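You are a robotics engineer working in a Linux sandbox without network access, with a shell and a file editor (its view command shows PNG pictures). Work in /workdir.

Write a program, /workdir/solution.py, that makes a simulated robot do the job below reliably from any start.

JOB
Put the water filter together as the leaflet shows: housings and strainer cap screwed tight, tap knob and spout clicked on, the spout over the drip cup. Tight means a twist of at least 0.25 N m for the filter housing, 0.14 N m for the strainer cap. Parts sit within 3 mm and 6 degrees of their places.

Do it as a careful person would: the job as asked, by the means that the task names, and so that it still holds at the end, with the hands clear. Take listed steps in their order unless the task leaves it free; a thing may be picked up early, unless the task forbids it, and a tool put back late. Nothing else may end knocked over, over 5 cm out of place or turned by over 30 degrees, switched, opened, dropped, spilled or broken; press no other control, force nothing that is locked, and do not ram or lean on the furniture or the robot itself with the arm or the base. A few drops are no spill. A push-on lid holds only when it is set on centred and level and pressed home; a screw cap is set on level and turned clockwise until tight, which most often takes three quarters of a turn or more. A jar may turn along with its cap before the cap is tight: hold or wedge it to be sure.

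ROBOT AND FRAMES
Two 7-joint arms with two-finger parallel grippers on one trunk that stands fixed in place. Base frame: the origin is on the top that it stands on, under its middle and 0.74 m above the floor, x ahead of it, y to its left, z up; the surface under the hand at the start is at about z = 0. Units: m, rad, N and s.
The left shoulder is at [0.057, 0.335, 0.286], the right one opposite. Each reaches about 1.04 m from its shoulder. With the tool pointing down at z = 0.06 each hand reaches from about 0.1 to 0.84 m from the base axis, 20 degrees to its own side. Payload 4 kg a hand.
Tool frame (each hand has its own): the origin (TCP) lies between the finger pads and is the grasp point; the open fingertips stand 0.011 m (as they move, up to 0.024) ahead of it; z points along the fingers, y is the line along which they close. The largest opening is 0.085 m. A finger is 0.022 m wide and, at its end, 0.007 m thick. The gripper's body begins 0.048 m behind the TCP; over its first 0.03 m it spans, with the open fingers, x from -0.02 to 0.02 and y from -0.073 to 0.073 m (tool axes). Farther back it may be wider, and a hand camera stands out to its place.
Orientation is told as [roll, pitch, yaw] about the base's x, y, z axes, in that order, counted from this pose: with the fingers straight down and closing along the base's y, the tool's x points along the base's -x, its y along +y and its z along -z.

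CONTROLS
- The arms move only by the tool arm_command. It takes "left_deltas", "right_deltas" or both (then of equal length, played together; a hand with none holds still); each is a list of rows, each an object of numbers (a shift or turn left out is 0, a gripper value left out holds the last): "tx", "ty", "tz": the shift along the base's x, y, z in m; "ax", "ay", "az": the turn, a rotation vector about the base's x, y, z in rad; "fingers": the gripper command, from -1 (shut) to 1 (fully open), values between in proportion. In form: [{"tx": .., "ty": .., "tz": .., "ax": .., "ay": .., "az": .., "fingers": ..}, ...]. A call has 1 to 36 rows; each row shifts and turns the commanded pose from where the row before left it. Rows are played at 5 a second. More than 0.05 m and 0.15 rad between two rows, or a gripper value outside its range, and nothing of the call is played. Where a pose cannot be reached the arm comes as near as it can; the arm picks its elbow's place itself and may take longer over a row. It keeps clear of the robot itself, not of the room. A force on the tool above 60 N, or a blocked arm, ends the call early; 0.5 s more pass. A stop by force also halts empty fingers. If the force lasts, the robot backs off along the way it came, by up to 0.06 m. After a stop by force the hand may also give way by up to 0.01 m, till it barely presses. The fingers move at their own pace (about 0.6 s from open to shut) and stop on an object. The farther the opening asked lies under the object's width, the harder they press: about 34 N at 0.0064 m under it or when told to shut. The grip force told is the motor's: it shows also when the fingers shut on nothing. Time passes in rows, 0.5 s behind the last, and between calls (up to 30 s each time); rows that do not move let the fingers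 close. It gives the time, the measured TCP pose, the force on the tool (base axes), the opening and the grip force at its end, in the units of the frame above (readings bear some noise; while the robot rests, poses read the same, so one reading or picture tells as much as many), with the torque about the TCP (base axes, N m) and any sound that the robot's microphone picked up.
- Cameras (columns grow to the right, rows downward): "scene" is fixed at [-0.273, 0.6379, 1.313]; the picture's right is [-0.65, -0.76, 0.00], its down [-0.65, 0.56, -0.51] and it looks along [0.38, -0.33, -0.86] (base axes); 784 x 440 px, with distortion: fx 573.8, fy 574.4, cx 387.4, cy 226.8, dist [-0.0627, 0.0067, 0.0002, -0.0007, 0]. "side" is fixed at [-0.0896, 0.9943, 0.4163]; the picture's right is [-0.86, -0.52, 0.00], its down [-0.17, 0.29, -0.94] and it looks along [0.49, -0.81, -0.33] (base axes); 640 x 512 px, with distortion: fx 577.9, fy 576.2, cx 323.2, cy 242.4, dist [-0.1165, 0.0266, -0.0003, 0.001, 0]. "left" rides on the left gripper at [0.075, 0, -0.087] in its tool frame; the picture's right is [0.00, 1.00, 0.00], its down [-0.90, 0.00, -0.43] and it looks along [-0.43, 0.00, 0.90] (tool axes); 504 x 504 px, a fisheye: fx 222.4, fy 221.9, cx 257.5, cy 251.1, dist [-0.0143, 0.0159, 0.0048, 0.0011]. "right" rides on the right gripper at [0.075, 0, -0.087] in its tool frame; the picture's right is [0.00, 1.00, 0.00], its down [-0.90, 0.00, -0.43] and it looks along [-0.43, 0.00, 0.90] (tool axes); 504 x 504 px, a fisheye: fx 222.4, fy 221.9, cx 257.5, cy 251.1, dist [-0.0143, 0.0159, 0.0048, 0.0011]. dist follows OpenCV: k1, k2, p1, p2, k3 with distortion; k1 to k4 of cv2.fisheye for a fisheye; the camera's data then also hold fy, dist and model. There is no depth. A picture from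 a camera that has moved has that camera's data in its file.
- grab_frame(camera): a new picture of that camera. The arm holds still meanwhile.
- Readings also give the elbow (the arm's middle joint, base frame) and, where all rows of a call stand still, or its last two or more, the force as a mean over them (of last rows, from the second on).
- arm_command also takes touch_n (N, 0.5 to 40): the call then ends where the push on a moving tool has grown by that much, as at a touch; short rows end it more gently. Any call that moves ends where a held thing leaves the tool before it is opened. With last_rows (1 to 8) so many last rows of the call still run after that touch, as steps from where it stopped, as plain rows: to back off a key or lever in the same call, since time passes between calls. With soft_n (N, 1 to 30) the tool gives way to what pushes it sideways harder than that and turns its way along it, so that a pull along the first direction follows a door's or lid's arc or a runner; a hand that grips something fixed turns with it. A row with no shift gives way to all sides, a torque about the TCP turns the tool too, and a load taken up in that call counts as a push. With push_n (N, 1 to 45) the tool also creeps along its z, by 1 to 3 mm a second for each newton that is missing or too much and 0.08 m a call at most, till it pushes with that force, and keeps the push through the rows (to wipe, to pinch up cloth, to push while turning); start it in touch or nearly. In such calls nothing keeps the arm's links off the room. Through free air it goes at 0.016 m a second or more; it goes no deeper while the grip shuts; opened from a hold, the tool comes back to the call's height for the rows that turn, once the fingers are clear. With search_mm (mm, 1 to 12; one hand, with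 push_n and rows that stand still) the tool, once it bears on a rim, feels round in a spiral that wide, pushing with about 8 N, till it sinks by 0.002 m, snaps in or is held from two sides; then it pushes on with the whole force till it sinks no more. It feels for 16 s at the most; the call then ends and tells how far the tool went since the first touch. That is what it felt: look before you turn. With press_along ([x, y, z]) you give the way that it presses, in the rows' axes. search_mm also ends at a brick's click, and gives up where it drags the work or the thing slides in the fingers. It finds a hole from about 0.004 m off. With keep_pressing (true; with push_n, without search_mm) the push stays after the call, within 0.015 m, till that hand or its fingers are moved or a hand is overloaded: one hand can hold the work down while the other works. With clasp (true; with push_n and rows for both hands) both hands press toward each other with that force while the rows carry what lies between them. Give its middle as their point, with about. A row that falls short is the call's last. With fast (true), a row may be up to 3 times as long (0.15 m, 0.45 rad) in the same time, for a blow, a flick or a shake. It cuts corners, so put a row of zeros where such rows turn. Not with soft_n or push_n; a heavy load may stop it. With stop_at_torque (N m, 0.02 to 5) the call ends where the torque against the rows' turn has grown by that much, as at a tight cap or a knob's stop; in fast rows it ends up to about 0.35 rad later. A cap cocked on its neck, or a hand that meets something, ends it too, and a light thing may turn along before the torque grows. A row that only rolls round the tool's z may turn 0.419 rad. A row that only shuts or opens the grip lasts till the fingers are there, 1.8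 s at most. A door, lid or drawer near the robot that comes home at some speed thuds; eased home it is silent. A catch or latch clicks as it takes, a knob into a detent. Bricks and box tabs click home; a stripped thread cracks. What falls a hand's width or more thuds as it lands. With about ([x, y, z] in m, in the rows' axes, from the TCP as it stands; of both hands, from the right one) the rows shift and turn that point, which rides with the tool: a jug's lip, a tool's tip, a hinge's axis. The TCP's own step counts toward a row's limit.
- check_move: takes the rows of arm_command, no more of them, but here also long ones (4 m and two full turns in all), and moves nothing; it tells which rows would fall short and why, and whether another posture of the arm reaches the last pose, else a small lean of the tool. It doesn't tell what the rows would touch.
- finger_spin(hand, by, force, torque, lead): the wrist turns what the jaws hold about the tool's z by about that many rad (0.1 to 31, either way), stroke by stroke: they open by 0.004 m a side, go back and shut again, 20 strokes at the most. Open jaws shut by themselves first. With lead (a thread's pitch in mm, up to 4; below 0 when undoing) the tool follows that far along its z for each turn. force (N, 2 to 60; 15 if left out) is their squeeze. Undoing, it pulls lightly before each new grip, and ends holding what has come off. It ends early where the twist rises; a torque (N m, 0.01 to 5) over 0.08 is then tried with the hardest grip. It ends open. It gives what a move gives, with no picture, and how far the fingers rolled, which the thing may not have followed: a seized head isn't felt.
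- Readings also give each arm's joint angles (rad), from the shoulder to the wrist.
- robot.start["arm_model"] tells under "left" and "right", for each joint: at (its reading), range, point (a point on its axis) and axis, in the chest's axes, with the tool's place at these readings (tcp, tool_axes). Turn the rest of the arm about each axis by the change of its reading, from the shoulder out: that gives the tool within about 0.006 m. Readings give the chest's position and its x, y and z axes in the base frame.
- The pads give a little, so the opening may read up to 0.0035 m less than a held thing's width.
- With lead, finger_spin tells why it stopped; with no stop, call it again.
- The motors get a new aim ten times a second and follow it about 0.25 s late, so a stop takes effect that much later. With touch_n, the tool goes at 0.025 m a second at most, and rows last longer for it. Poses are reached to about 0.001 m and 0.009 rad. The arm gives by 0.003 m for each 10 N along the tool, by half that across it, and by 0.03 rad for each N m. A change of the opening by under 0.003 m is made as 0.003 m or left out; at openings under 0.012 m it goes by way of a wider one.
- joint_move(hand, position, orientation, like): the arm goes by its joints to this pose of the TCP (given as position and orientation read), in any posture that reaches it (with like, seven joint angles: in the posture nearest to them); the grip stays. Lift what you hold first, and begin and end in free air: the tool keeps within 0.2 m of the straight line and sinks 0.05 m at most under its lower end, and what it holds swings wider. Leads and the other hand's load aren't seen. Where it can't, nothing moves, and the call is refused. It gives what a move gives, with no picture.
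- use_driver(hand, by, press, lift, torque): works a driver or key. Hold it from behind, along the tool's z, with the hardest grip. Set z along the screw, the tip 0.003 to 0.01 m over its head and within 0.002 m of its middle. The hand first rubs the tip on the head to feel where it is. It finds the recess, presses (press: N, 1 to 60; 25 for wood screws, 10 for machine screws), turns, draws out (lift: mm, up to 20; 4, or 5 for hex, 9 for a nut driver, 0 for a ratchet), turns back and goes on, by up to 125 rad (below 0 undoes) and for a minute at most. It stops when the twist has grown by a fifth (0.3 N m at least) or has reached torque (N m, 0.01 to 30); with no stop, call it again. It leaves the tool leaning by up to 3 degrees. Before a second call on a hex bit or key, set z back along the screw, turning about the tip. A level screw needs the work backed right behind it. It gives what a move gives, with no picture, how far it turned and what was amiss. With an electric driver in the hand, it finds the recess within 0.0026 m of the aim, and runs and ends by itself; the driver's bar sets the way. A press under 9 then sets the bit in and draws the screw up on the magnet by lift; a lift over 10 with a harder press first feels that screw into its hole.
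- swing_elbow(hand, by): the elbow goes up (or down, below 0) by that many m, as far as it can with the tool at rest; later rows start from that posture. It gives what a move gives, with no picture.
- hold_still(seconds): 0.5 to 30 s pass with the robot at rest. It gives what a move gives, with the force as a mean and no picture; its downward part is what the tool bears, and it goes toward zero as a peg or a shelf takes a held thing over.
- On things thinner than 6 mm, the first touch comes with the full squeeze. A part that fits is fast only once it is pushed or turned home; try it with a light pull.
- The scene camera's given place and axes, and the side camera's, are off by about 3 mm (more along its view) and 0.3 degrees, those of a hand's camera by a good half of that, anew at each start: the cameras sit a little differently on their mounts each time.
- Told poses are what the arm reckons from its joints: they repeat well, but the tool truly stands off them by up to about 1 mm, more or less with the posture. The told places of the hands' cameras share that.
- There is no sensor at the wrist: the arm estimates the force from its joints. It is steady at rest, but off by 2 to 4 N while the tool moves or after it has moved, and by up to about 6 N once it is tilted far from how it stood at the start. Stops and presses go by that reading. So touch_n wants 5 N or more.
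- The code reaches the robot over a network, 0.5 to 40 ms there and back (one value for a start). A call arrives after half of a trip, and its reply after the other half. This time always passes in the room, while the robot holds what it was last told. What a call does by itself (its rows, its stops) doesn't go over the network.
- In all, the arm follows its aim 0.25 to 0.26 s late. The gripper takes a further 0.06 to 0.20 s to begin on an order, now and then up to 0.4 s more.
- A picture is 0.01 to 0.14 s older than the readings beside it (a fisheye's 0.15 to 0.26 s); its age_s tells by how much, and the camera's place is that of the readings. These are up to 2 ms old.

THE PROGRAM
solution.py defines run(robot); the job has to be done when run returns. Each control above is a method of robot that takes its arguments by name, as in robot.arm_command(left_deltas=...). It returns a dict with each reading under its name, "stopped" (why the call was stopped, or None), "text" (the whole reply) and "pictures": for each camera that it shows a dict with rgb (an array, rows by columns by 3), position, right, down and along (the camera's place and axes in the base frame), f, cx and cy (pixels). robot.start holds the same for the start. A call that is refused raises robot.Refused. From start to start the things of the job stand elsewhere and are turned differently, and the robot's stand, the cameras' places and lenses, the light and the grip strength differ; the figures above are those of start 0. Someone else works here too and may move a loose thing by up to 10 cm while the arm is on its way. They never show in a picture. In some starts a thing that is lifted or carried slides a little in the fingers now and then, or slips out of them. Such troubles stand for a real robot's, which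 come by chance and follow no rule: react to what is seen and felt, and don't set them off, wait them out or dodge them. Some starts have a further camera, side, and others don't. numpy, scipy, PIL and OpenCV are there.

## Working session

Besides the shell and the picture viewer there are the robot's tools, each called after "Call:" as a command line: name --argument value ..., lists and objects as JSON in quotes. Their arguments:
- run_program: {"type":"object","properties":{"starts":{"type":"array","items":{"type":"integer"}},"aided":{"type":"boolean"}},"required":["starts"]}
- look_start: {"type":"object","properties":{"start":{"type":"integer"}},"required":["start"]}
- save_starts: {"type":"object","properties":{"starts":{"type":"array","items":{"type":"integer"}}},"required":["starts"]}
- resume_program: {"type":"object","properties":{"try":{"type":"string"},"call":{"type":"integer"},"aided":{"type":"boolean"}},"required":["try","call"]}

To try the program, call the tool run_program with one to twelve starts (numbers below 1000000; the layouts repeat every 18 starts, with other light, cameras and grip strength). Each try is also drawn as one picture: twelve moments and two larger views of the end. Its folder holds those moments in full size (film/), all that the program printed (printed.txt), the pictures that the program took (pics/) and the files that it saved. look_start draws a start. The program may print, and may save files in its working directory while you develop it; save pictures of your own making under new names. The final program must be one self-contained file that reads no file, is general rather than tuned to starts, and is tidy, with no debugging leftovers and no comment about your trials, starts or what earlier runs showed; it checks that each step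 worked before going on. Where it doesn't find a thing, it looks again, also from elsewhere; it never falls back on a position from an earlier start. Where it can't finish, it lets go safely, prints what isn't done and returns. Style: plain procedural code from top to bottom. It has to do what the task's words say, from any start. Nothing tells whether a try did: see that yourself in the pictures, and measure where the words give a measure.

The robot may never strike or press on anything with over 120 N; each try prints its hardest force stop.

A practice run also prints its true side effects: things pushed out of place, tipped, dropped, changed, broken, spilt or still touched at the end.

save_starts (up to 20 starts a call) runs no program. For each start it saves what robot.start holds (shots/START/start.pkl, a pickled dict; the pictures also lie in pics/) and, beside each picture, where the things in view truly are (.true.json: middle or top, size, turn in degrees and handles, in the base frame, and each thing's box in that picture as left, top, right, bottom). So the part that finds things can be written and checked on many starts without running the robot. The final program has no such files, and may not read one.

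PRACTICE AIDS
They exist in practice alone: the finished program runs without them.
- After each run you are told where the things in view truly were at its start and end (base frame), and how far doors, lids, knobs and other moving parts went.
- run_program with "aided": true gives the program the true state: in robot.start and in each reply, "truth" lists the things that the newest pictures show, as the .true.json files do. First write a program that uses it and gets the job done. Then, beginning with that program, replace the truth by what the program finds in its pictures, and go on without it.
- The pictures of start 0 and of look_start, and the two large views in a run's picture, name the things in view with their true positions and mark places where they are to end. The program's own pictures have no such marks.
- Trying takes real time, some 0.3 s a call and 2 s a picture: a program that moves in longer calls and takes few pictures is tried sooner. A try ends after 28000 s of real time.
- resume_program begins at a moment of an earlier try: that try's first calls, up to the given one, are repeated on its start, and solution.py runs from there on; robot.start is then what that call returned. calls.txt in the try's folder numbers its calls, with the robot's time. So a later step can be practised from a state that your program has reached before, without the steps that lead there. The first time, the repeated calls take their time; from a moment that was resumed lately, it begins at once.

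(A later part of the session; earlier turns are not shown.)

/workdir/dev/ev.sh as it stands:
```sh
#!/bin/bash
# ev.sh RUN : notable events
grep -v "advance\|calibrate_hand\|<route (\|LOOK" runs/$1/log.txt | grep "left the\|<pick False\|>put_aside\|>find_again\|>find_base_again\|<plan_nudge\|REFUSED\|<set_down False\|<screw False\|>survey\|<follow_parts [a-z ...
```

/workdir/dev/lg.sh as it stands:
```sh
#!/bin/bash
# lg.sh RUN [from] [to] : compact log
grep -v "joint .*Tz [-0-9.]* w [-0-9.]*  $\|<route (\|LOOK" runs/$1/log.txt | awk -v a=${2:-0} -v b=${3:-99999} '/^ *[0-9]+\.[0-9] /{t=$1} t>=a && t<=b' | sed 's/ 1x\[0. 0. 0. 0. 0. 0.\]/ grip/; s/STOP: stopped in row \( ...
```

View /workdir/runs/024_start32/film.png

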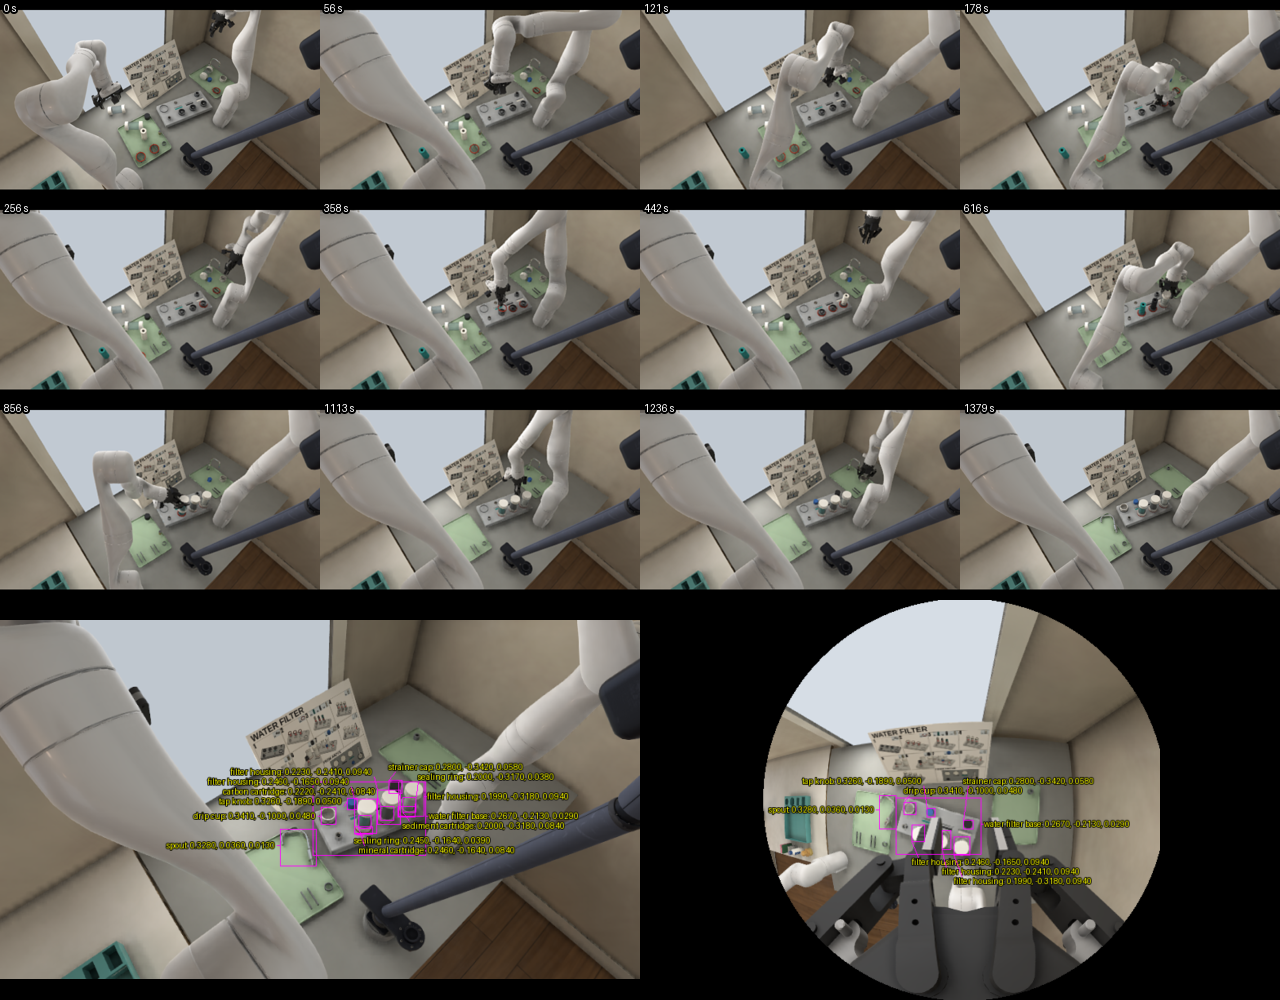

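```bash
cd /workdir; grep -n "spou@" runs/024_start*/log.txt | cut -c1-170 | awk -F: '{print $1": "$3}' | sed 's/runs.024_//; s/.log.txt//; s/  */ /g' | head -120
```

```text
start19: 80.5 <find_parts (spou) spou@[ 413. -351. 70.] err [ 1.7 -0. -0.8] tilt 2.0/2 m0.52 [cpu 3.7]
start19: spou@[ 413. -351. 70.] err [ 1.7 -0. -0.8] tilt 2.0/2 m0.52
start19: spou@[ 413. -351. 70.] err [ 1.6 -0.3 -0.9] tilt 2.0/2 m0.51
start19: 1852.8 <follow_parts None spou@[ 413. -347. 70.] err [ 2.4 3.6 -1. ] tilt 2.0/2 m0.48 
start19: 1864.8 <follow_load None spou@[353. -63. 216.] err [ 4.6 -0.4 4.2] tilt 1.1/1 m0.52 
start19: 1898.8 <follow_load None spou@[350. -61. 219.] err [-1.2 0.6 10.9] tilt 0.9/8 m0.21 
start22: 75.7 <find_parts (spou) spou@[ 334. -603. 71.] err [ 0.4 4.6 -0.3] tilt 2.0/2 m0.42 [cpu 3.7]
start22: spou@[ 334. -603. 71.] err [ 0.4 4.6 -0.3] tilt 2.0/2 m0.42
start22: 1714.9 <find_parts (spou) spou@[187. 228. 7.] err [-181.2 506. -19.7] tilt 87.5/97 m0.31 [cpu 2.8]
start22: spou@[187. 228. 7.] err [-181.2 506. -19.7] tilt 87.5/97 m0.31
start22: 1850.3 <find_parts (spou) spou@[ 413. -234. 67.] err [44.6 43.6 39.6] tilt 2.0/97 m0.28 [cpu 2.7]
start22: spou@[ 413. -234. 67.] err [44.6 43.6 39.6] tilt 2.0/97 m0.28
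start22: 1878.8 <follow_parts spou spou@[ 413. -234. 67.] err [44.6 43.6 39.6] tilt 2.0/97 m0.28 
start22: 1897.4 <find_parts (spou) spou@[ 367. -273. 28.] err [-0.9 4.8 0.8] tilt 83.3/97 m0.56 [cpu 3.7]
start22: spou@[ 368. -273. 29.] err [-0.5 5.2 1.7] tilt 82.5/97 m0.54
start22: spou@[ 368. -273. 29.] err [0.1 5.1 2.2] tilt 82.6/97 m0.56
start22: spou@[ 368. -273. 30.] err [0.4 5. 3. ] tilt 81.3/97 m0.52
start23: 77.5 <find_parts (spou) spou@[ 409. -567. 70.] err [-0.4 -0.3 -0.6] tilt 2.0/2 m0.46 [cpu 3.9]
start23: spou@[ 409. -567. 70.] err [-0.4 -0.3 -0.6] tilt 2.0/2 m0.46
start23: 1698.8 <follow_parts None spou@[ 411. -569. 70.] err [ 1.7 -1.5 -0.6] tilt 2.0/2 m0.48 
start23: 1711.3 <follow_load None spou@[ 348. -269. 217.] err [ 3. -1.8 -1.6] tilt 0.5/1 m0.48 
start26: 80.9 <find_parts (spou) spou@[ 402. -430. 70.] err [-1.1 -0.2 -0.7] tilt 2.0/2 m0.49 [cpu 3.7]
start26: spou@[ 402. -430. 70.] err [-1.1 -0.2 -0.7] tilt 2.0/2 m0.49
start26: 1466.0 <follow_parts None spou@[ 403. -431. 70.] err [-0.1 -1.4 -0.7] tilt 2.0/2 m0.49 
start26: 1478.6 <follow_load None spou@[ 356. -143. 217.] err [ 1. -1.7 -1.7] tilt 0.2/1 m0.52 
start27: 76.8 <find_parts (spou) spou@[ 403. -529. 70.] err [ 0.3 1.4 -0.6] tilt 2.0/2 m0.49 [cpu 3.7]
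start27: spou@[ 403. -529. 70.] err [ 0.3 1.4 -0.6] tilt 2.0/2 m0.49
start27: 1731.5 <follow_parts None spou@[ 405. -532. 70.] err [ 1.9 -1.6 -0.6] tilt 2.0/2 m0.44 
start27: 1746.5 <follow_load None spou@[330. -34. 218.] err [-1.7 1.2 -0.8] tilt 0.7/0 m0.51 
start30: 76.0 <find_parts (spou) spou@[ 385. -555. 70.] err [ 0.1 0.1 -0.6] tilt 2.0/2 m0.49 [cpu 4.0]
start30: spou@[ 385. -555. 70.] err [ 0.1 0.1 -0.6] tilt 2.0/2 m0.49
start30: spou@[ 385. -555. 70.] err [ 0.5 0.2 -0.9] tilt 2.0/2 m0.51
start30: spou@[ 385. -555. 70.] err [ 0.3 0.3 -1. ] tilt 2.0/2 m0.50
start30: 1828.6 <follow_parts None spou@[ 386. -555. 70.] err [ 0.7 0.5 -1. ] tilt 2.0/2 m0.49 
start30: 1841.5 <follow_load None spou@[ 349. -270. 217.] err [ 0.9 0.7 -1.6] tilt 0.2/0 m0.51 
start31: 82.5 <find_parts (spou) spou@[ 403. -578. 70.] err [-0.3 1.6 -0.6] tilt 2.0/2 m0.49 [cpu 3.5]
start31: spou@[ 403. -578. 70.] err [-0.3 1.6 -0.6] tilt 2.0/2 m0.49
start31: 1329.0 <follow_parts None spou@[ 403. -583. 70.] err [ 1.5 -2.8 -0.6] tilt 2.0/2 m0.48 
start31: 1341.3 <follow_load None spou@[ 346. -303. 218.] err [ 2. -2.4 -1.1] tilt 1.0/1 m0.52 
start32: 77.0 <find_parts (spou) spou@[ 373. -615. 70.] err [-1.5 5.8 -0.8] tilt 5.8/2 m0.49 [cpu 3.9]
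start32: spou@[ 373. -615. 70.] err [-1.5 5.8 -0.8] tilt 5.8/2 m0.49
start32: 1267.9 <follow_parts None spou@[ 376. -622. 71.] err [ 1.1 -1.3 0.1] tilt 12.1/2 m0.39 
start32: 1272.4 <follow_parts None spou@[ 381. -622. 75.] err [ 6.3 -1.1 4.2] tilt 25.8/2 m0.48 
start32: 1277.1 <follow_parts None spou@[ 379. -621. 75.] err [3.7 0.4 3.6] tilt 22.5/2 m0.39 
start32: 1292.9 <follow_load None spou@[300. -88. 218.] err [-1.3 -0.6 4.9] tilt 0.1/24 m0.31 
start32: 1332.4 <follow_load None spou@[301. -87. 218.] err [-1.4 -0.4 5.1] tilt 0.2/24 m0.27 
start33: 78.1 <find_parts (spou) spou@[ 403. -530. 70.] err [ 0.3 0.5 -0.6] tilt 2.0/2 m0.53 [cpu 3.7]
start33: spou@[ 403. -530. 70.] err [ 0.3 0.5 -0.6] tilt 2.0/2 m0.53
start33: spou@[ 403. -530. 70.] err [-0.4 0.2 -0.8] tilt 2.0/2 m0.54
start33: 1432.0 <follow_parts None spou@[ 398. -530. 70.] err [-5.2 0.1 -0.7] tilt 2.0/2 m0.38 
start33: 1444.0 <follow_load None spou@[ 380. -258. 218.] err [-3.4 -1.8 -1.1] tilt 0.1/0 m0.27 
start33: 1477.6 <follow_load None spou@[ 379. -257. 218.] err [-3.3 -0.9 -1.1] tilt 0.2/0 m0.25 
start35: 82.5 <find_parts (spou) spou@[ 352. -579. 70.] err [-0.7 1.4 -0.5] tilt 2.0/2 m0.47 [cpu 3.9]
start35: spou@[ 352. -579. 70.] err [-0.7 1.4 -0.5] tilt 2.0/2 m0.47
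start35: 1412.8 <follow_parts None spou@[ 354. -580. 70.] err [ 0.8 0.4 -0.5] tilt 2.0/2 m0.47 
start35: 1428.4 <follow_load None spou@[222. -65. 216.] err [-2.3 -1. -1.6] tilt 1.6/0 m0.46 
start38: 82.7 <find_parts (spou) spou@[ 403. -529. 70.] err [-0.1 0.7 -0.6] tilt 2.0/2 m0.51 [cpu 3.6]
start38: spou@[ 403. -529. 70.] err [-0.1 0.7 -0.6] tilt 2.0/2 m0.51
start38: spou@[ 403. -529. 70.] err [ 0.3 0.8 -0.8] tilt 2.0/2 m0.52
start52: 81.5 <find_parts (spou) spou@[ 335. -560. 71.] err [ 0.7 0.2 -0.4] tilt 2.0/2 m0.53 [cpu 3.4]
start52: spou@[ 335. -560. 71.] err [ 0.7 0.2 -0.4] tilt 2.0/2 m0.53
start52: 1413.4 <follow_parts None spou@[ 335. -561. 71.] err [ 1.4 -0.6 -0.4] tilt 2.0/2 m0.51 
start52: 1425.2 <follow_load None spou@[ 316. -295. 218.] err [ 1.3 -0.2 -0.5] tilt 0.3/0 m0.56 
```

```bash
cd /workdir; for k in 19 22 38; do echo == $k; dev/ev.sh 024_start$k; done
```

```text
== 19
 203.9 #93 r 1x[-0.8 0.4 19.3 -0. -0.2 -0. ] -> [388.2 186.5 92.4] F [ 0.1 -0.1 -0.4] Tz -0.04 w 48.7 STOP: stopped in row 1 (right hand): the held th
 205.0 <press_ring False 
 316.1 <press_ring False 
 337.8 <press_ring False 
 381.4 <pick False 
 411.3 <pick False 
 484.3 <press_ring False 
 505.6 <press_ring False 
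 506.6 <sits False ring@[383. 27. 39.] err [ 1.4 0.8 -9.6] tilt 0.0/22 m0.54 
 506.6 >find_again ring
 528.5 <find_parts (ring) ring@[383. 27. 49.] err [ 0.6 0.7 -0. ] tilt 19.8/22 m0.84 
 549.3 <press_ring False 
1067.4 <pick False 
1103.6 #597 joint r -> [187. 61.2 202.2] F [ 0.3 -0.2 0.3] Tz -0.12 w 43.5 STOP: stopped (right hand): the held thing left the tool; the commanded pos
1103.6 <put False 
1103.6 >put_aside hous right
1123.2 >survey (view,view,view)
1194.8 <find_parts (hous) hous@[144. 83. 28.] err [0.9 0.2 0.5] tilt 89.8/90 m0.81 [cpu 4.0]
1216.1 #650 REFUSED it found no way there; nothing moved
1218.6 #653 REFUSED it found no way there; nothing moved
1219.9 <pick False 
1444.2 <pick False 
1465.7 #774 REFUSED it found no way there; nothing moved
1573.4 <follow_base False base@[350. 68. 29.] err [0.8 0.7 0.3] tilt 0.0/0 yaw -91.8/-92.0 m0.29 
1574.6 >find_base_again right
1870.7 <follow_base False base@[351. 68. 29.] err [1.6 0.6 0.1] tilt 0.0/0 yaw -91.8/-92.0 m0.41 
1871.9 >find_base_again right
== 22
 339.3 #180 l 1x[-0.1 0.9 17.7 0.2 0.1 0.4] -> [ 322.2 -209.4 91.6] F [-0.2 0.4 -0.2] Tz 0.00 w 48.7 STOP: stopped in row 1 (left hand): the held thin
 346.6 <press_ring False 
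 360.6 #195 l 1x[-0.9 1. 17.8 -0.1 0.3 0. ] -> [ 321.3 -209.2 90.5] F [ 1. -0.6 -0.8] Tz -0.01 w 48.7 STOP: stopped in row 1 (left hand): the held thi
 367.9 <press_ring False 
 382.3 #210 l 1x[-0.1 0.4 17.9 0.2 0.1 0.1] -> [ 321.7 -209.6 90.7] F [ 0.4 -0.9 0. ] Tz 0.14 w 48.7 STOP: stopped in row 1 (left hand): the held thin
 389.6 <press_ring False 
 404.1 #225 l 1x[ 0.2 0.6 18. -0.2 0.2 0.2] -> [ 321.6 -209.5 90.8] F [ 1.1 -1.2 0.6] Tz 0.09 w 48.7 STOP: stopped in row 1 (left hand): the held thin
 411.4 <press_ring False 
 425.7 #240 l 1x[ 0.1 0.8 17.9 -0.1 -0.4 0. ] -> [ 321.7 -209.9 90.9] F [-0.3 -1.1 -1.2] Tz 0.01 w 48.7 STOP: stopped in row 1 (left hand): the held t
 433.3 <press_ring False 
 447.5 #255 l 1x[-0.2 0.5 18. 0. -0. -0.1] -> [ 322.3 -210. 91.4] F [-0.1 0.2 -0.6] Tz 0.07 w 48.7 STOP: stopped in row 1 (left hand): the held thing 
 455.0 <press_ring False 
 469.5 #270 l 1x[-0.9 0.8 18.1 0.1 -0.1 -0.3] -> [ 321.2 -209.9 90.6] F [ 1.5 -1.5 -0.6] Tz 0.13 w 48.7 STOP: stopped in row 1 (left hand): the held t
 477.0 <press_ring False 
 491.4 #285 l 1x[-0.3 0.7 18.1 -0. -0.1 0.2] -> [ 321.2 -209.5 91.6] F [ 0.5 -0.6 0.7] Tz 0.00 w 48.7 STOP: stopped in row 1 (left hand): the held thi
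 498.9 <press_ring False 
 513.3 #300 l 1x[ 0.4 0.3 17.7 0.1 0.3 -0.2] -> [ 322.3 -209.6 90.1] F [-0.4 0.3 1.8] Tz 0.09 w 48.7 STOP: stopped in row 1 (left hand): the held thin
 520.8 <press_ring False 
 535.1 #315 l 1x[-0.1 0.7 18. -0. -0.2 -0.1] -> [ 321.9 -209.7 90.8] F [ 0.2 -0.5 0.2] Tz 0.14 w 48.7 STOP: stopped in row 1 (left hand): the held thi
 542.6 <press_ring False 
 566.7 <press_ring False 
 590.5 #352 l 1x[ 1.5 1.1 23. -0. 0.4 -0.1] -> [ 324. -209.2 90.9] F [ 1. -0.9 1.4] Tz 0.02 w 48.7 STOP: stopped in row 1 (left hand): the held thing 
 591.7 <press_ring False 
 614.8 <press_ring False 
 636.4 <press_ring False 
 637.4 <sits False ring@[ 322. -211. 38.] err [ -0.1 -1.6 -10.8] tilt 0.0/23 m0.35 
 637.4 >find_again ring
 667.2 <find_parts (ring) ring@[ 322. -208. 49.] err [-0.1 1.4 0.3] tilt 22.8/23 m0.80 
1024.2 <pick False 
1625.2 #917 r 7x[ -0.1 0.4 125. -0.1 -0.1 -0. ] -> [ 560.2 -557.9 165.7] F [ 1.8 -1.1 -3.6] Tz 0.04 w 37.5 STOP: stopped in row 7 (right hand): the he
1625.2 <put False 
1625.2 >put_aside cup right
1648.4 >survey (view,view,view)
1714.9 <find_parts (cup) cup@[ 557. -553. 12.] err [ 0.2 2.3 -0.2] tilt 0.0/0 m0.84 [cpu 1.1]
1714.9 <find_parts (spou) spou@[187. 228. 7.] err [-181.2 506. -19.7] tilt 87.5/97 m0.31 [cpu 2.8]
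1778.2 <plan_nudge None [cpu 7.2]
1778.2 >survey
1850.3 <find_parts (spou) spou@[ 413. -234. 67.] err [44.6 43.6 39.6] tilt 2.0/97 m0.28 [cpu 2.7]
1878.8 <follow_parts spou spou@[ 413. -234. 67.] err [44.6 43.6 39.6] tilt 2.0/97 m0.28 
1879.5 >find_again spou
1897.4 <find_parts (spou) spou@[ 367. -273. 28.] err [-0.9 4.8 0.8] tilt 83.3/97 m0.56 [cpu 3.7]
1897.4 <pick False [cpu 3.9]
1897.4 <plan_nudge None [cpu 1.9]
1897.4 >survey
1973.8 <plan_nudge None [cpu 1.8]
1973.8 >survey
2046.3 <plan_nudge None [cpu 1.9]
2046.3 >survey
== 38
 223.7 #106 joint r -> [328.7 -63.9 186.2] F [ 1. -0.6 -1.2] Tz 0.16 w 0.0 STOP: stopped (right hand): the held thing left the tool; the commanded pos
 223.7 <put False 
 223.7 >put_aside ring right
 247.8 >survey (view,view,view)
 316.8 <find_parts (ring) ring@[ 298. -141. 46.] err [0.7 1.7 7.2] tilt 0.0/0 m0.68 [cpu 1.5]
 367.7 <pick False 
 385.1 <pick False 
 404.6 <pick False 
 422.4 <pick False 
 442.3 <pick False 
 459.5 <pick False 
 478.1 <pick False 
 501.6 <pick False 
 525.0 <pick False 
 543.4 <pick False 
 569.5 <pick False 
 596.7 <pick False 
 623.4 <pick False 
 642.1 <pick False 
 659.5 <pick False 
 689.4 <pick False 
 707.8 <pick False 
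 740.1 <pick False 
 772.5 <pick False 
```

```bash
cd /workdir; W=200 dev/lg.sh 024_start19 1740 1960
```

```text
1741.2 #938 r 4x[-0. 0. 20. 0. 0. 0.] {'touch_n': 12} -> [303.3 188.1 98.9] F [-1.4 -2.5 -0.7] Tz 0.08 w 46.7 
1741.9 #939 r 1x[-0.1 0.7 29.5 0. 0. 0. ] -> [302.9 189.1 128.4] F [-1.9 -1.5 0.4] Tz 0.08 w 46.4 
1742.8 #940 r 2x[ 0.3 -0.3 45.6 0. 0. 0. ] -> [303.5 188.5 173.3] F [-1.3 -0.9 1.2] Tz -0.13 w 46.4 
1742.8 <screw True turns 3 
1743.8 <follow_base True base@[351. 68. 29.] err [2. 0.5 0.2] tilt 0.0/0 yaw -91.7/-92.0 m0.84 
1743.8 <finish None 
1743.8 <advance True 
1743.8 >advance 11
1743.8 <plan_move (1.073,right,<[ 330.6 -280.3 35. ] 10deg>,0.032,None) 
1743.8 >pick knob right <[ 330.6 -280.3 35. ] 10deg> 0.032
1743.8 >calibrate_hand right
1743.8 <calibrate_hand None True [ 1.1 -0. 1.9] [ 1.6 -0.5 -0.6] 
1753.6 #945 r grip -> [ 336.2 -274. 173.7] F [-1.6 -0.1 0. ] Tz 0.04 w 42.3 
1754.7 <follow_parts None knob@[ 330. -282. 15.] err [ 1.6 0.2 -0.2] tilt 0.0/0 m0.82 
1758.8 #948 r 18x[ 0.3 0.5 -89.5 -0.1 -0.2 -0.1] {'touch_n': 7} -> [ 335.4 -273.7 83.5] F [-1.2 -1.3 -0.1] Tz 0.00 w 42.3 
1759.8 <follow_parts None knob@[ 330. -282. 15.] err [ 1.6 0.2 -0.2] tilt 0.0/0 m0.82 
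1760.6 #951 r 1x[ 0.9 0.2 0.3 0.2 0.2 -0. ] -> [ 337.8 -273.4 83.7] F [-2.8 -0.7 0.3] Tz -0.06 w 42.3 
1763.1 #952 r 10x[ -6.8 -6.8 -48.7 -0. -0.2 -0.1] {'touch_n': 7} -> [ 329.8 -280.1 34.5] F [-1.1 -1.3 0.6] Tz 0.09 w 42.3 
1764.1 #953 r grip -> [ 329.7 -280.1 34.4] F [-1.2 -0.9 1. ] Tz 0.13 w 31.3 
1765.8 #954 r 6x[ 0.1 0. 25.1 0. 0. 0. ] {'touch_n': 12} -> [ 330.3 -280. 59.9] F [-1.2 -1.5 0.1] Tz -0.19 w 31.3 
1767.7 #955 r 7x[ -0.5 -0.1 120.8 0. 0. 0. ] -> [ 329.3 -280.2 181.1] F [-1.7 -0.4 -1.1] Tz 0.11 w 31.3 
1767.7 <pick True 
1767.7 >put knob right <[299.8 29. 51.2] 0deg> <[ 40. -50. 51.] 0deg>
1771.6 <follow_load None knob@[301. 29. 162.] err [0.8 0.9 0.7] tilt 0.5/0 m0.66 
1771.6 <follow_base True base@[350. 68. 29.] err [1.3 0.9 0.4] tilt 0.1/0 yaw -91.6/-92.0 m0.81 
1772.3 #959 r 1x[-1.5 0.3 -0.5 0.3 0.4 -0.1] -> [297.5 30.6 180.4] F [-2.2 -1.4 0.8] Tz -0.09 w 31.3 
1776.3 #960 r 17x[ -0.3 -0.7 -82.1 0.1 -0.1 -0. ] {'touch_n': 7} -> [296.9 29.8 98.3] F [-2.6 -0.2 0.5] Tz -0.01 w 31.3 
1777.3 <follow_base True base@[351. 67. 30.] err [1.6 0.5 0.8] tilt 0.1/0 yaw -91.6/-92.0 m0.74 
1778.0 #963 r 1x[ 0.5 -0.5 -0. -0.2 0. 0.1] -> [298.1 29.3 98.8] F [-2.9 -1.2 1.2] Tz -0.02 w 31.3 
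1778.0 >set_down right <[297.5 29.4 70.7] 9deg> 0.004 0.004 True
1779.8 #964 r 6x[ -0.6 0.1 -22.1 -0.2 0. 0.1] {'touch_n': 7} -> [297.4 30.1 77.2] F [-2. -1.4 2.5] Tz 0.02 w 31.3 
1780.8 #965 r 6x[ 0.1 -0.7 -10.5 0.3 -0.2 -0. ] {'touch_n': 6} -> [297.2 29.9 77.1] F [-2.6 -2. 1.1] Tz 0.05 w 31.3 STOP2 touch
1798.1 #966 r 6x[0. 0. 0. 0. 0. 0.] {'push_n': 9, 'press_along': [0, 0, -1], 'search_mm': 5} -> [296.1 30.4 70.7] F [-2. -2. 6.5] Tz -0.09 w 31.3 
1799.4 #967 r 3x[ 0. 0. -4. 0. 0. 0.] {'touch_n': 6} -> [295.7 29.7 70.9] F [-1.8 -2. 0.2] Tz 0.00 w 31.3 STOP3 touch
1799.4 <set_down True 
1799.4 >click_home right
1801.1 #968 r 6x[0. 0. 0. 0. 0. 0.] {'push_n': 24, 'press_along': [0, 0, -1]} -> [296.1 30.2 69.3] F [-3.4 -4.2 24.7] Tz 0.00 w 31.3 HEARD snap
1801.1 <click_home True 
1802.4 #969 r grip -> [296.1 30.1 69.2] F [-1.7 -1.1 -0.7] Tz 0.04 w 43.2 
1804.0 #970 r 5x[-2.8 2.3 19.7 0. 0. 0. ] {'touch_n': 12} -> [292.4 30.8 77.2] F [-2.7 -0.6 0.7] Tz 0.10 w 43.2 
1805.0 #971 r 2x[-3.2 5. 41.2 0. 0. 0. ] -> [289.4 36. 118.3] F [-3.1 -1. -0.1] Tz 0.19 w 43.2 
1805.9 #972 r 2x[-0.2 -0.2 55.3 -0. -0. 0.1] -> [289. 35.8 174. ] F [-0.8 -1.5 0.2] Tz 0.12 w 43.2 
1805.9 <put True 
1805.9 <advance True [cpu 1.2]
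1805.9 >advance 11
1805.9 >finish knob 11
1806.9 <follow_base True base@[350. 68. 30.] err [1. 1.1 0.9] tilt 0.0/0 yaw -91.6/-92.0 m0.82 
1806.9 <finish None 
1806.9 <advance True 
1806.9 >advance 12
1806.9 <plan_move (0.7383,right,<[176.8 -6.3 32.4] 0deg>,0.048,None) 
1806.9 >pick cup right <[176.8 -6.3 32.4] 0deg> 0.048
1806.9 >calibrate_hand right
1806.9 <calibrate_hand None True [ 1.1 -0. 1.9] [ 1.6 -0.5 -0.6] 
1812.7 #976 r grip -> [176.5 -6. 174. ] F [-0.8 -0.6 -0.6] Tz 0.01 w 59.2 
1813.7 <follow_parts None cup@[177. -5. 12.] err [0.5 0.1 0.1] tilt 0.0/0 m0.87 
1818.1 #979 r 19x[ 0. 1.1 -91.6 0.1 0.1 0. ] {'touch_n': 7} -> [176.3 -4.3 81.9] F [-1.9 -1.6 -0.4] Tz 0.19 w 59.2 
1819.1 <follow_parts None cup@[177. -5. 12.] err [ 0.6 -0.1 0.2] tilt 0.0/0 m0.79 
1819.9 #982 r 1x[ 0.2 -1. 0.1 0.1 0.1 0. ] -> [177.1 -5.1 83.3] F [-1.3 -0.1 1.1] Tz 0.17 w 59.2 
1822.6 #983 r 11x[ -0.5 0. -50.8 -0.3 -0.1 0. ] {'touch_n': 7} -> [176.7 -5.4 32.5] F [-1.5 -1.9 0.7] Tz 0.16 w 59.2 
1823.5 #984 r grip -> [176.7 -5.5 32.7] F [-1.2 -2. 1.3] Tz 0.16 w 48.1 
1825.0 #985 r 5x[ 0. 0.1 24.8 -0. -0.1 -0. ] {'touch_n': 12} -> [176.5 -5.5 57.9] F [-1.3 -1.9 0.1] Tz -0.08 w 48.1 
1827.4 #986 r 7x[ 0.2 0.1 124.4 -0. -0.1 -0. ] -> [177.2 -5.6 182.1] F [-0.9 -1.4 -0.7] Tz -0.07 w 47.3 
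1827.4 <pick True 
1827.4 >put cup right <[308.4 -60.9 48.8] 0deg> <[130. -38. 48.] 0deg>
1831.2 <follow_load None cup@[309. -61. 162.] err [0.8 0.5 0.4] tilt 0.7/0 m0.58 
1831.2 <follow_base True base@[350. 67. 29.] err [ 1. 0.3 -0.1] tilt 0.0/0 yaw -91.5/-92.0 m0.71 
1832.0 #990 r 1x[-0.4 -1.2 -1.3 0.2 -0.7 0. ] -> [307.6 -62.7 181.2] F [-1.5 -1.2 -0.1] Tz -0.05 w 47.3 
1836.1 #991 r 18x[ 0.7 0.8 -85.4 -0. 0. 0. ] {'touch_n': 7} -> [307.9 -62.2 96.1] F [-1.7 -2. 0.2] Tz 0.25 w 47.3 
1837.1 <follow_base True base@[350. 67. 29.] err [0.7 0.4 0.4] tilt 0.0/0 yaw -91.5/-92.0 m0.61 
1837.8 #994 r 1x[-0.1 0.4 -0.2 -0. 0. -0. ] -> [307.1 -61.7 96.3] F [-1. 0.1 0.3] Tz 0.12 w 47.3 
1837.8 >set_down right <[308. -61.8 68.2] 1deg> 0.004 0.003 True
1839.6 #995 r 6x[ 0.9 -0.1 -22.1 -0. 0. -0. ] {'touch_n': 7} -> [308.6 -61.4 73.7] F [-1.1 -0.1 0.2] Tz -0.01 w 47.3 
1841.3 #996 r 5x[-0.6 -0.4 -9.5 0. -0.1 -0. ] {'touch_n': 6} -> [308.7 -61.6 68.6] F [-1.7 -0.4 1.3] Tz -0.01 w 47.3 STOP5 touch
1841.3 <set_down True 
1842.4 #997 r grip -> [308.8 -61.6 68.5] F [-1.6 -0.3 0.8] Tz -0.02 w 59.2 
1843.9 #998 r 5x[-0.3 -0.1 20. 0. 0. 0. ] {'touch_n': 12} -> [308. -62.1 88.9] F [-1.1 -1.5 0.3] Tz 0.02 w 59.2 
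1844.6 #999 r 1x[ 0. 0.3 29.6 0. 0. 0. ] -> [308.1 -62.1 118.5] F [-0.6 -2. -0.3] Tz 0.08 w 59.2 
1845.7 #1000 r 2x[-0.1 0.3 55.5 0. 0. 0. ] -> [307.7 -61.5 174. ] F [-0.7 -1.2 -1. ] Tz -0.10 w 59.2 
1845.7 <put True 
1845.7 <advance True [cpu 1.2]
1845.7 >advance 12
1845.7 >finish cup 12
1846.7 <follow_base True base@[350. 68. 29.] err [0.6 0.6 0.2] tilt 0.0/0 yaw -91.5/-92.0 m0.78 
1846.7 <sits True cup@[308. -61. 48.] err [-0.9 -0.3 0.1] tilt 0.0/0 m0.86 
1846.7 <finish None 
1846.7 <advance True 
1846.7 >advance 13
1846.7 <plan_move (0.07059,right,<[ 448. -347.4 115.6] 2deg>,0.01,None) 
1846.7 >pick spou right <[ 448. -347.4 115.6] 2deg> 0.01
1846.7 >calibrate_hand right
1846.7 <calibrate_hand None True [ 1.1 -0. 1.9] [ 1.6 -0.5 -0.6] 
1851.8 #1005 r grip -> [ 446.2 -347.5 174. ] F [-2. -0.9 0.5] Tz 0.27 w 33.9 
1852.8 <follow_parts None spou@[ 413. -347. 70.] err [ 2.4 3.6 -1. ] tilt 2.0/2 m0.48 
1853.8 #1008 r 2x[ 0.8 -2.4 -8.4 -0.1 0.1 -1.5] -> [ 447. -349.4 165.3] F [-1.6 -1.6 0.6] Tz 0.15 w 33.9 
1856.3 #1009 r 10x[ 1.7 -0.5 -49.7 0.4 -0. -0.2] {'touch_n': 7} -> [ 449.2 -350.8 115.4] F [-0.3 -1.7 0.1] Tz 0.17 w 33.9 
1857.4 #1010 r grip -> [ 449.3 -350.5 115.3] F [-0.4 0.4 -0.5] Tz 0.18 w 9.9 
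1859.1 #1011 r 6x[-0.1 -0.3 25.1 -0.2 0. -0.1] {'touch_n': 12} -> [ 449.2 -351.4 140.4] F [-1.3 -0.7 -1.3] Tz 0.25 w 9.9 
1861.0 #1012 r 7x[ 0. 0.6 122. 0. 0. 0. ] -> [ 449.2 -350.5 263.3] F [-2.5 -1.5 0.1] Tz 0.02 w 9.9 
1861.0 <pick True 
1861.0 >put spou right <[388.1 -63.4 37.6] 0deg> <[130. 42. 37.5] 0deg>
1864.8 <follow_load None spou@[353. -63. 216.] err [ 4.6 -0.4 4.2] tilt 1.1/1 m0.52 
1864.8 <follow_base True base@[351. 68. 29.] err [1.6 0.6 0.1] tilt 0.0/0 yaw -91.8/-92.0 m0.68 
1865.6 #1016 r 1x[-0.4 -0.5 1. 0.2 1.1 -1.9] -> [388.8 -63.5 263.6] F [-0.7 -1.2 -0.8] Tz 0.22 w 9.9 
1869.7 #1017 r 18x[ -0.8 -0.8 -85.3 -0.1 -0.3 -0. ] {'touch_n': 7} -> [388.2 -64.3 178.5] F [-1.1 -1.4 -2.2] Tz 0.25 w 9.9 
1870.7 <follow_base False base@[351. 68. 29.] err [1.6 0.6 0.1] tilt 0.0/0 yaw -91.8/-92.0 m0.41 
1871.9 #1020 r 3x[-0.3 -0. 83.9 -0.1 -0. -0. ] -> [387.8 -65. 262.3] F [-1.7 -1.7 -1. ] Tz -0.04 w 9.9 
1871.9 >find_base_again right
1894.5 <find_base_again True 
1898.8 <follow_load None spou@[350. -61. 219.] err [-1.2 0.6 10.9] tilt 0.9/8 m0.21 
1898.8 <follow_base True base@[350. 67. 29.] err [ 1.5 0.5 -0.1] tilt 0.0/0 yaw -91.6/-92.0 m0.71 
1899.8 #1036 r 1x[ 1.5 -0. -0.4 0.1 -0.9 1.8] -> [389.4 -63.7 262.3] F [-1.1 -0.9 0.1] Tz 0.07 w 9.9 
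1903.7 #1037 r 17x[ 0. -0.1 -84.8 -0.1 -0.2 -0.2] {'touch_n': 7} -> [389.8 -64.1 177. ] F [-1.3 -1.3 -1.4] Tz 0.02 w 9.9 
1904.7 <follow_base True base@[349. 67. 29.] err [0.5 0.5 0.1] tilt 0.0/0 yaw -91.4/-92.0 m0.38 
1905.5 #1040 r 1x[-1.1 0.3 0.4 -0.1 -0.2 0. ] -> [388.9 -63.6 178.1] F [-1.1 -1.5 -1. ] Tz -0.17 w 9.9 
1905.5 >set_down right <[388.7 -63.8 149.7] 0deg> 0.004 0.008 True
1906.8 #1041 r 6x[ -0.2 -0.2 -22.4 0.1 0.3 -0. ] {'touch_n': 7} -> [389.1 -63.8 171.7] F [-1.8 -1.2 1.4] Tz 0.15 w 9.9 STOP4 touch
1907.9 #1042 r 5x[ -0.4 0. -16. 0.1 0.3 0. ] {'touch_n': 7} -> [389.3 -64.2 171.7] F [ 0.6 -2.1 0.1] Tz 0.13 w 9.9 STOP3 touch
1917.3 #1043 r 6x[0. 0. 0. 0. 0. 0.] {'push_n': 9, 'press_along': [0, 0, -1], 'search_mm': 5} -> [389.2 -59.4 153.5] F [-2.3 -0.5 1.3] Tz 0.21 w 9.9 STOP6 it sank and bears again, or is held from two 
1918.5 #1044 r 4x[ 0. 0. -7.8 0. 0. 0. ] {'touch_n': 6} -> [389.1 -59.4 153.5] F [-1.3 -0.6 1.2] Tz 0.24 w 9.9 STOP3 touch
1918.5 <set_down True 
1918.5 >click_home right
1920.2 #1045 r 6x[0. 0. 0. 0. 0. 0.] {'push_n': 24, 'press_along': [0, 0, -1]} -> [390.5 -58.2 153.4] F [-4.1 -2.7 21.9] Tz 0.15 w 9.9 
1921.9 #1046 r 6x[0. 0. 0. 0. 0. 0.] {'push_n': 32, 'press_along': [0, 0, -1]} -> [391.9 -57.3 151. ] F [-4.1 -3.9 30.4] Tz 0.22 w 9.9 
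1922.8 #1047 r 9x[0. 0. 8. 0. 0. 0.] {'touch_n': 8} -> [390.8 -58.2 150.8] F [-1.6 -2.2 0.3] Tz 0.20 w 9.9 STOP2 touch
1922.8 <click_home True 
1924.0 #1048 r grip -> [389.8 -59.4 150.7] F [-1.3 -2.8 -0.4] Tz -0.03 w 33.6 
1925.5 #1049 r 5x[ 0.2 0.1 20. 0. 0. 0. ] {'touch_n': 12} -> [389.6 -59.4 171.1] F [-2. -0.9 1. ] Tz 0.05 w 33.6 
1926.2 #1050 r 1x[ 0.8 0.3 29.6 0. 0.1 -0. ] -> [390.4 -59.4 201.2] F [-1.8 -1.5 0.2] Tz 0.01 w 33.6 
1926.9 #1051 r 1x[-0. 0.3 -0.5 -0.1 0.1 0. ] -> [390.2 -59.4 199.8] F [-2. -2.1 0.3] Tz 0.01 w 33.6 
1926.9 <put True [cpu 1.5]
1926.9 <advance True [cpu 2.0]
1926.9 >advance 13
1926.9 >finish spou 13
1927.9 <follow_base True base@[350. 67. 29.] err [0.5 0.4 0.3] tilt 0.0/0 yaw -91.6/-92.0 m0.59 
1927.9 <finish None 
1927.9 <advance True 
1949.2 >check_seats (view,view,view)
1949.2 <sits True cup@[308. -61. 48.] err [-2. -2.5 -2.8] tilt 0.0/9 m0.86 
1949.2 <check_seats None 
```

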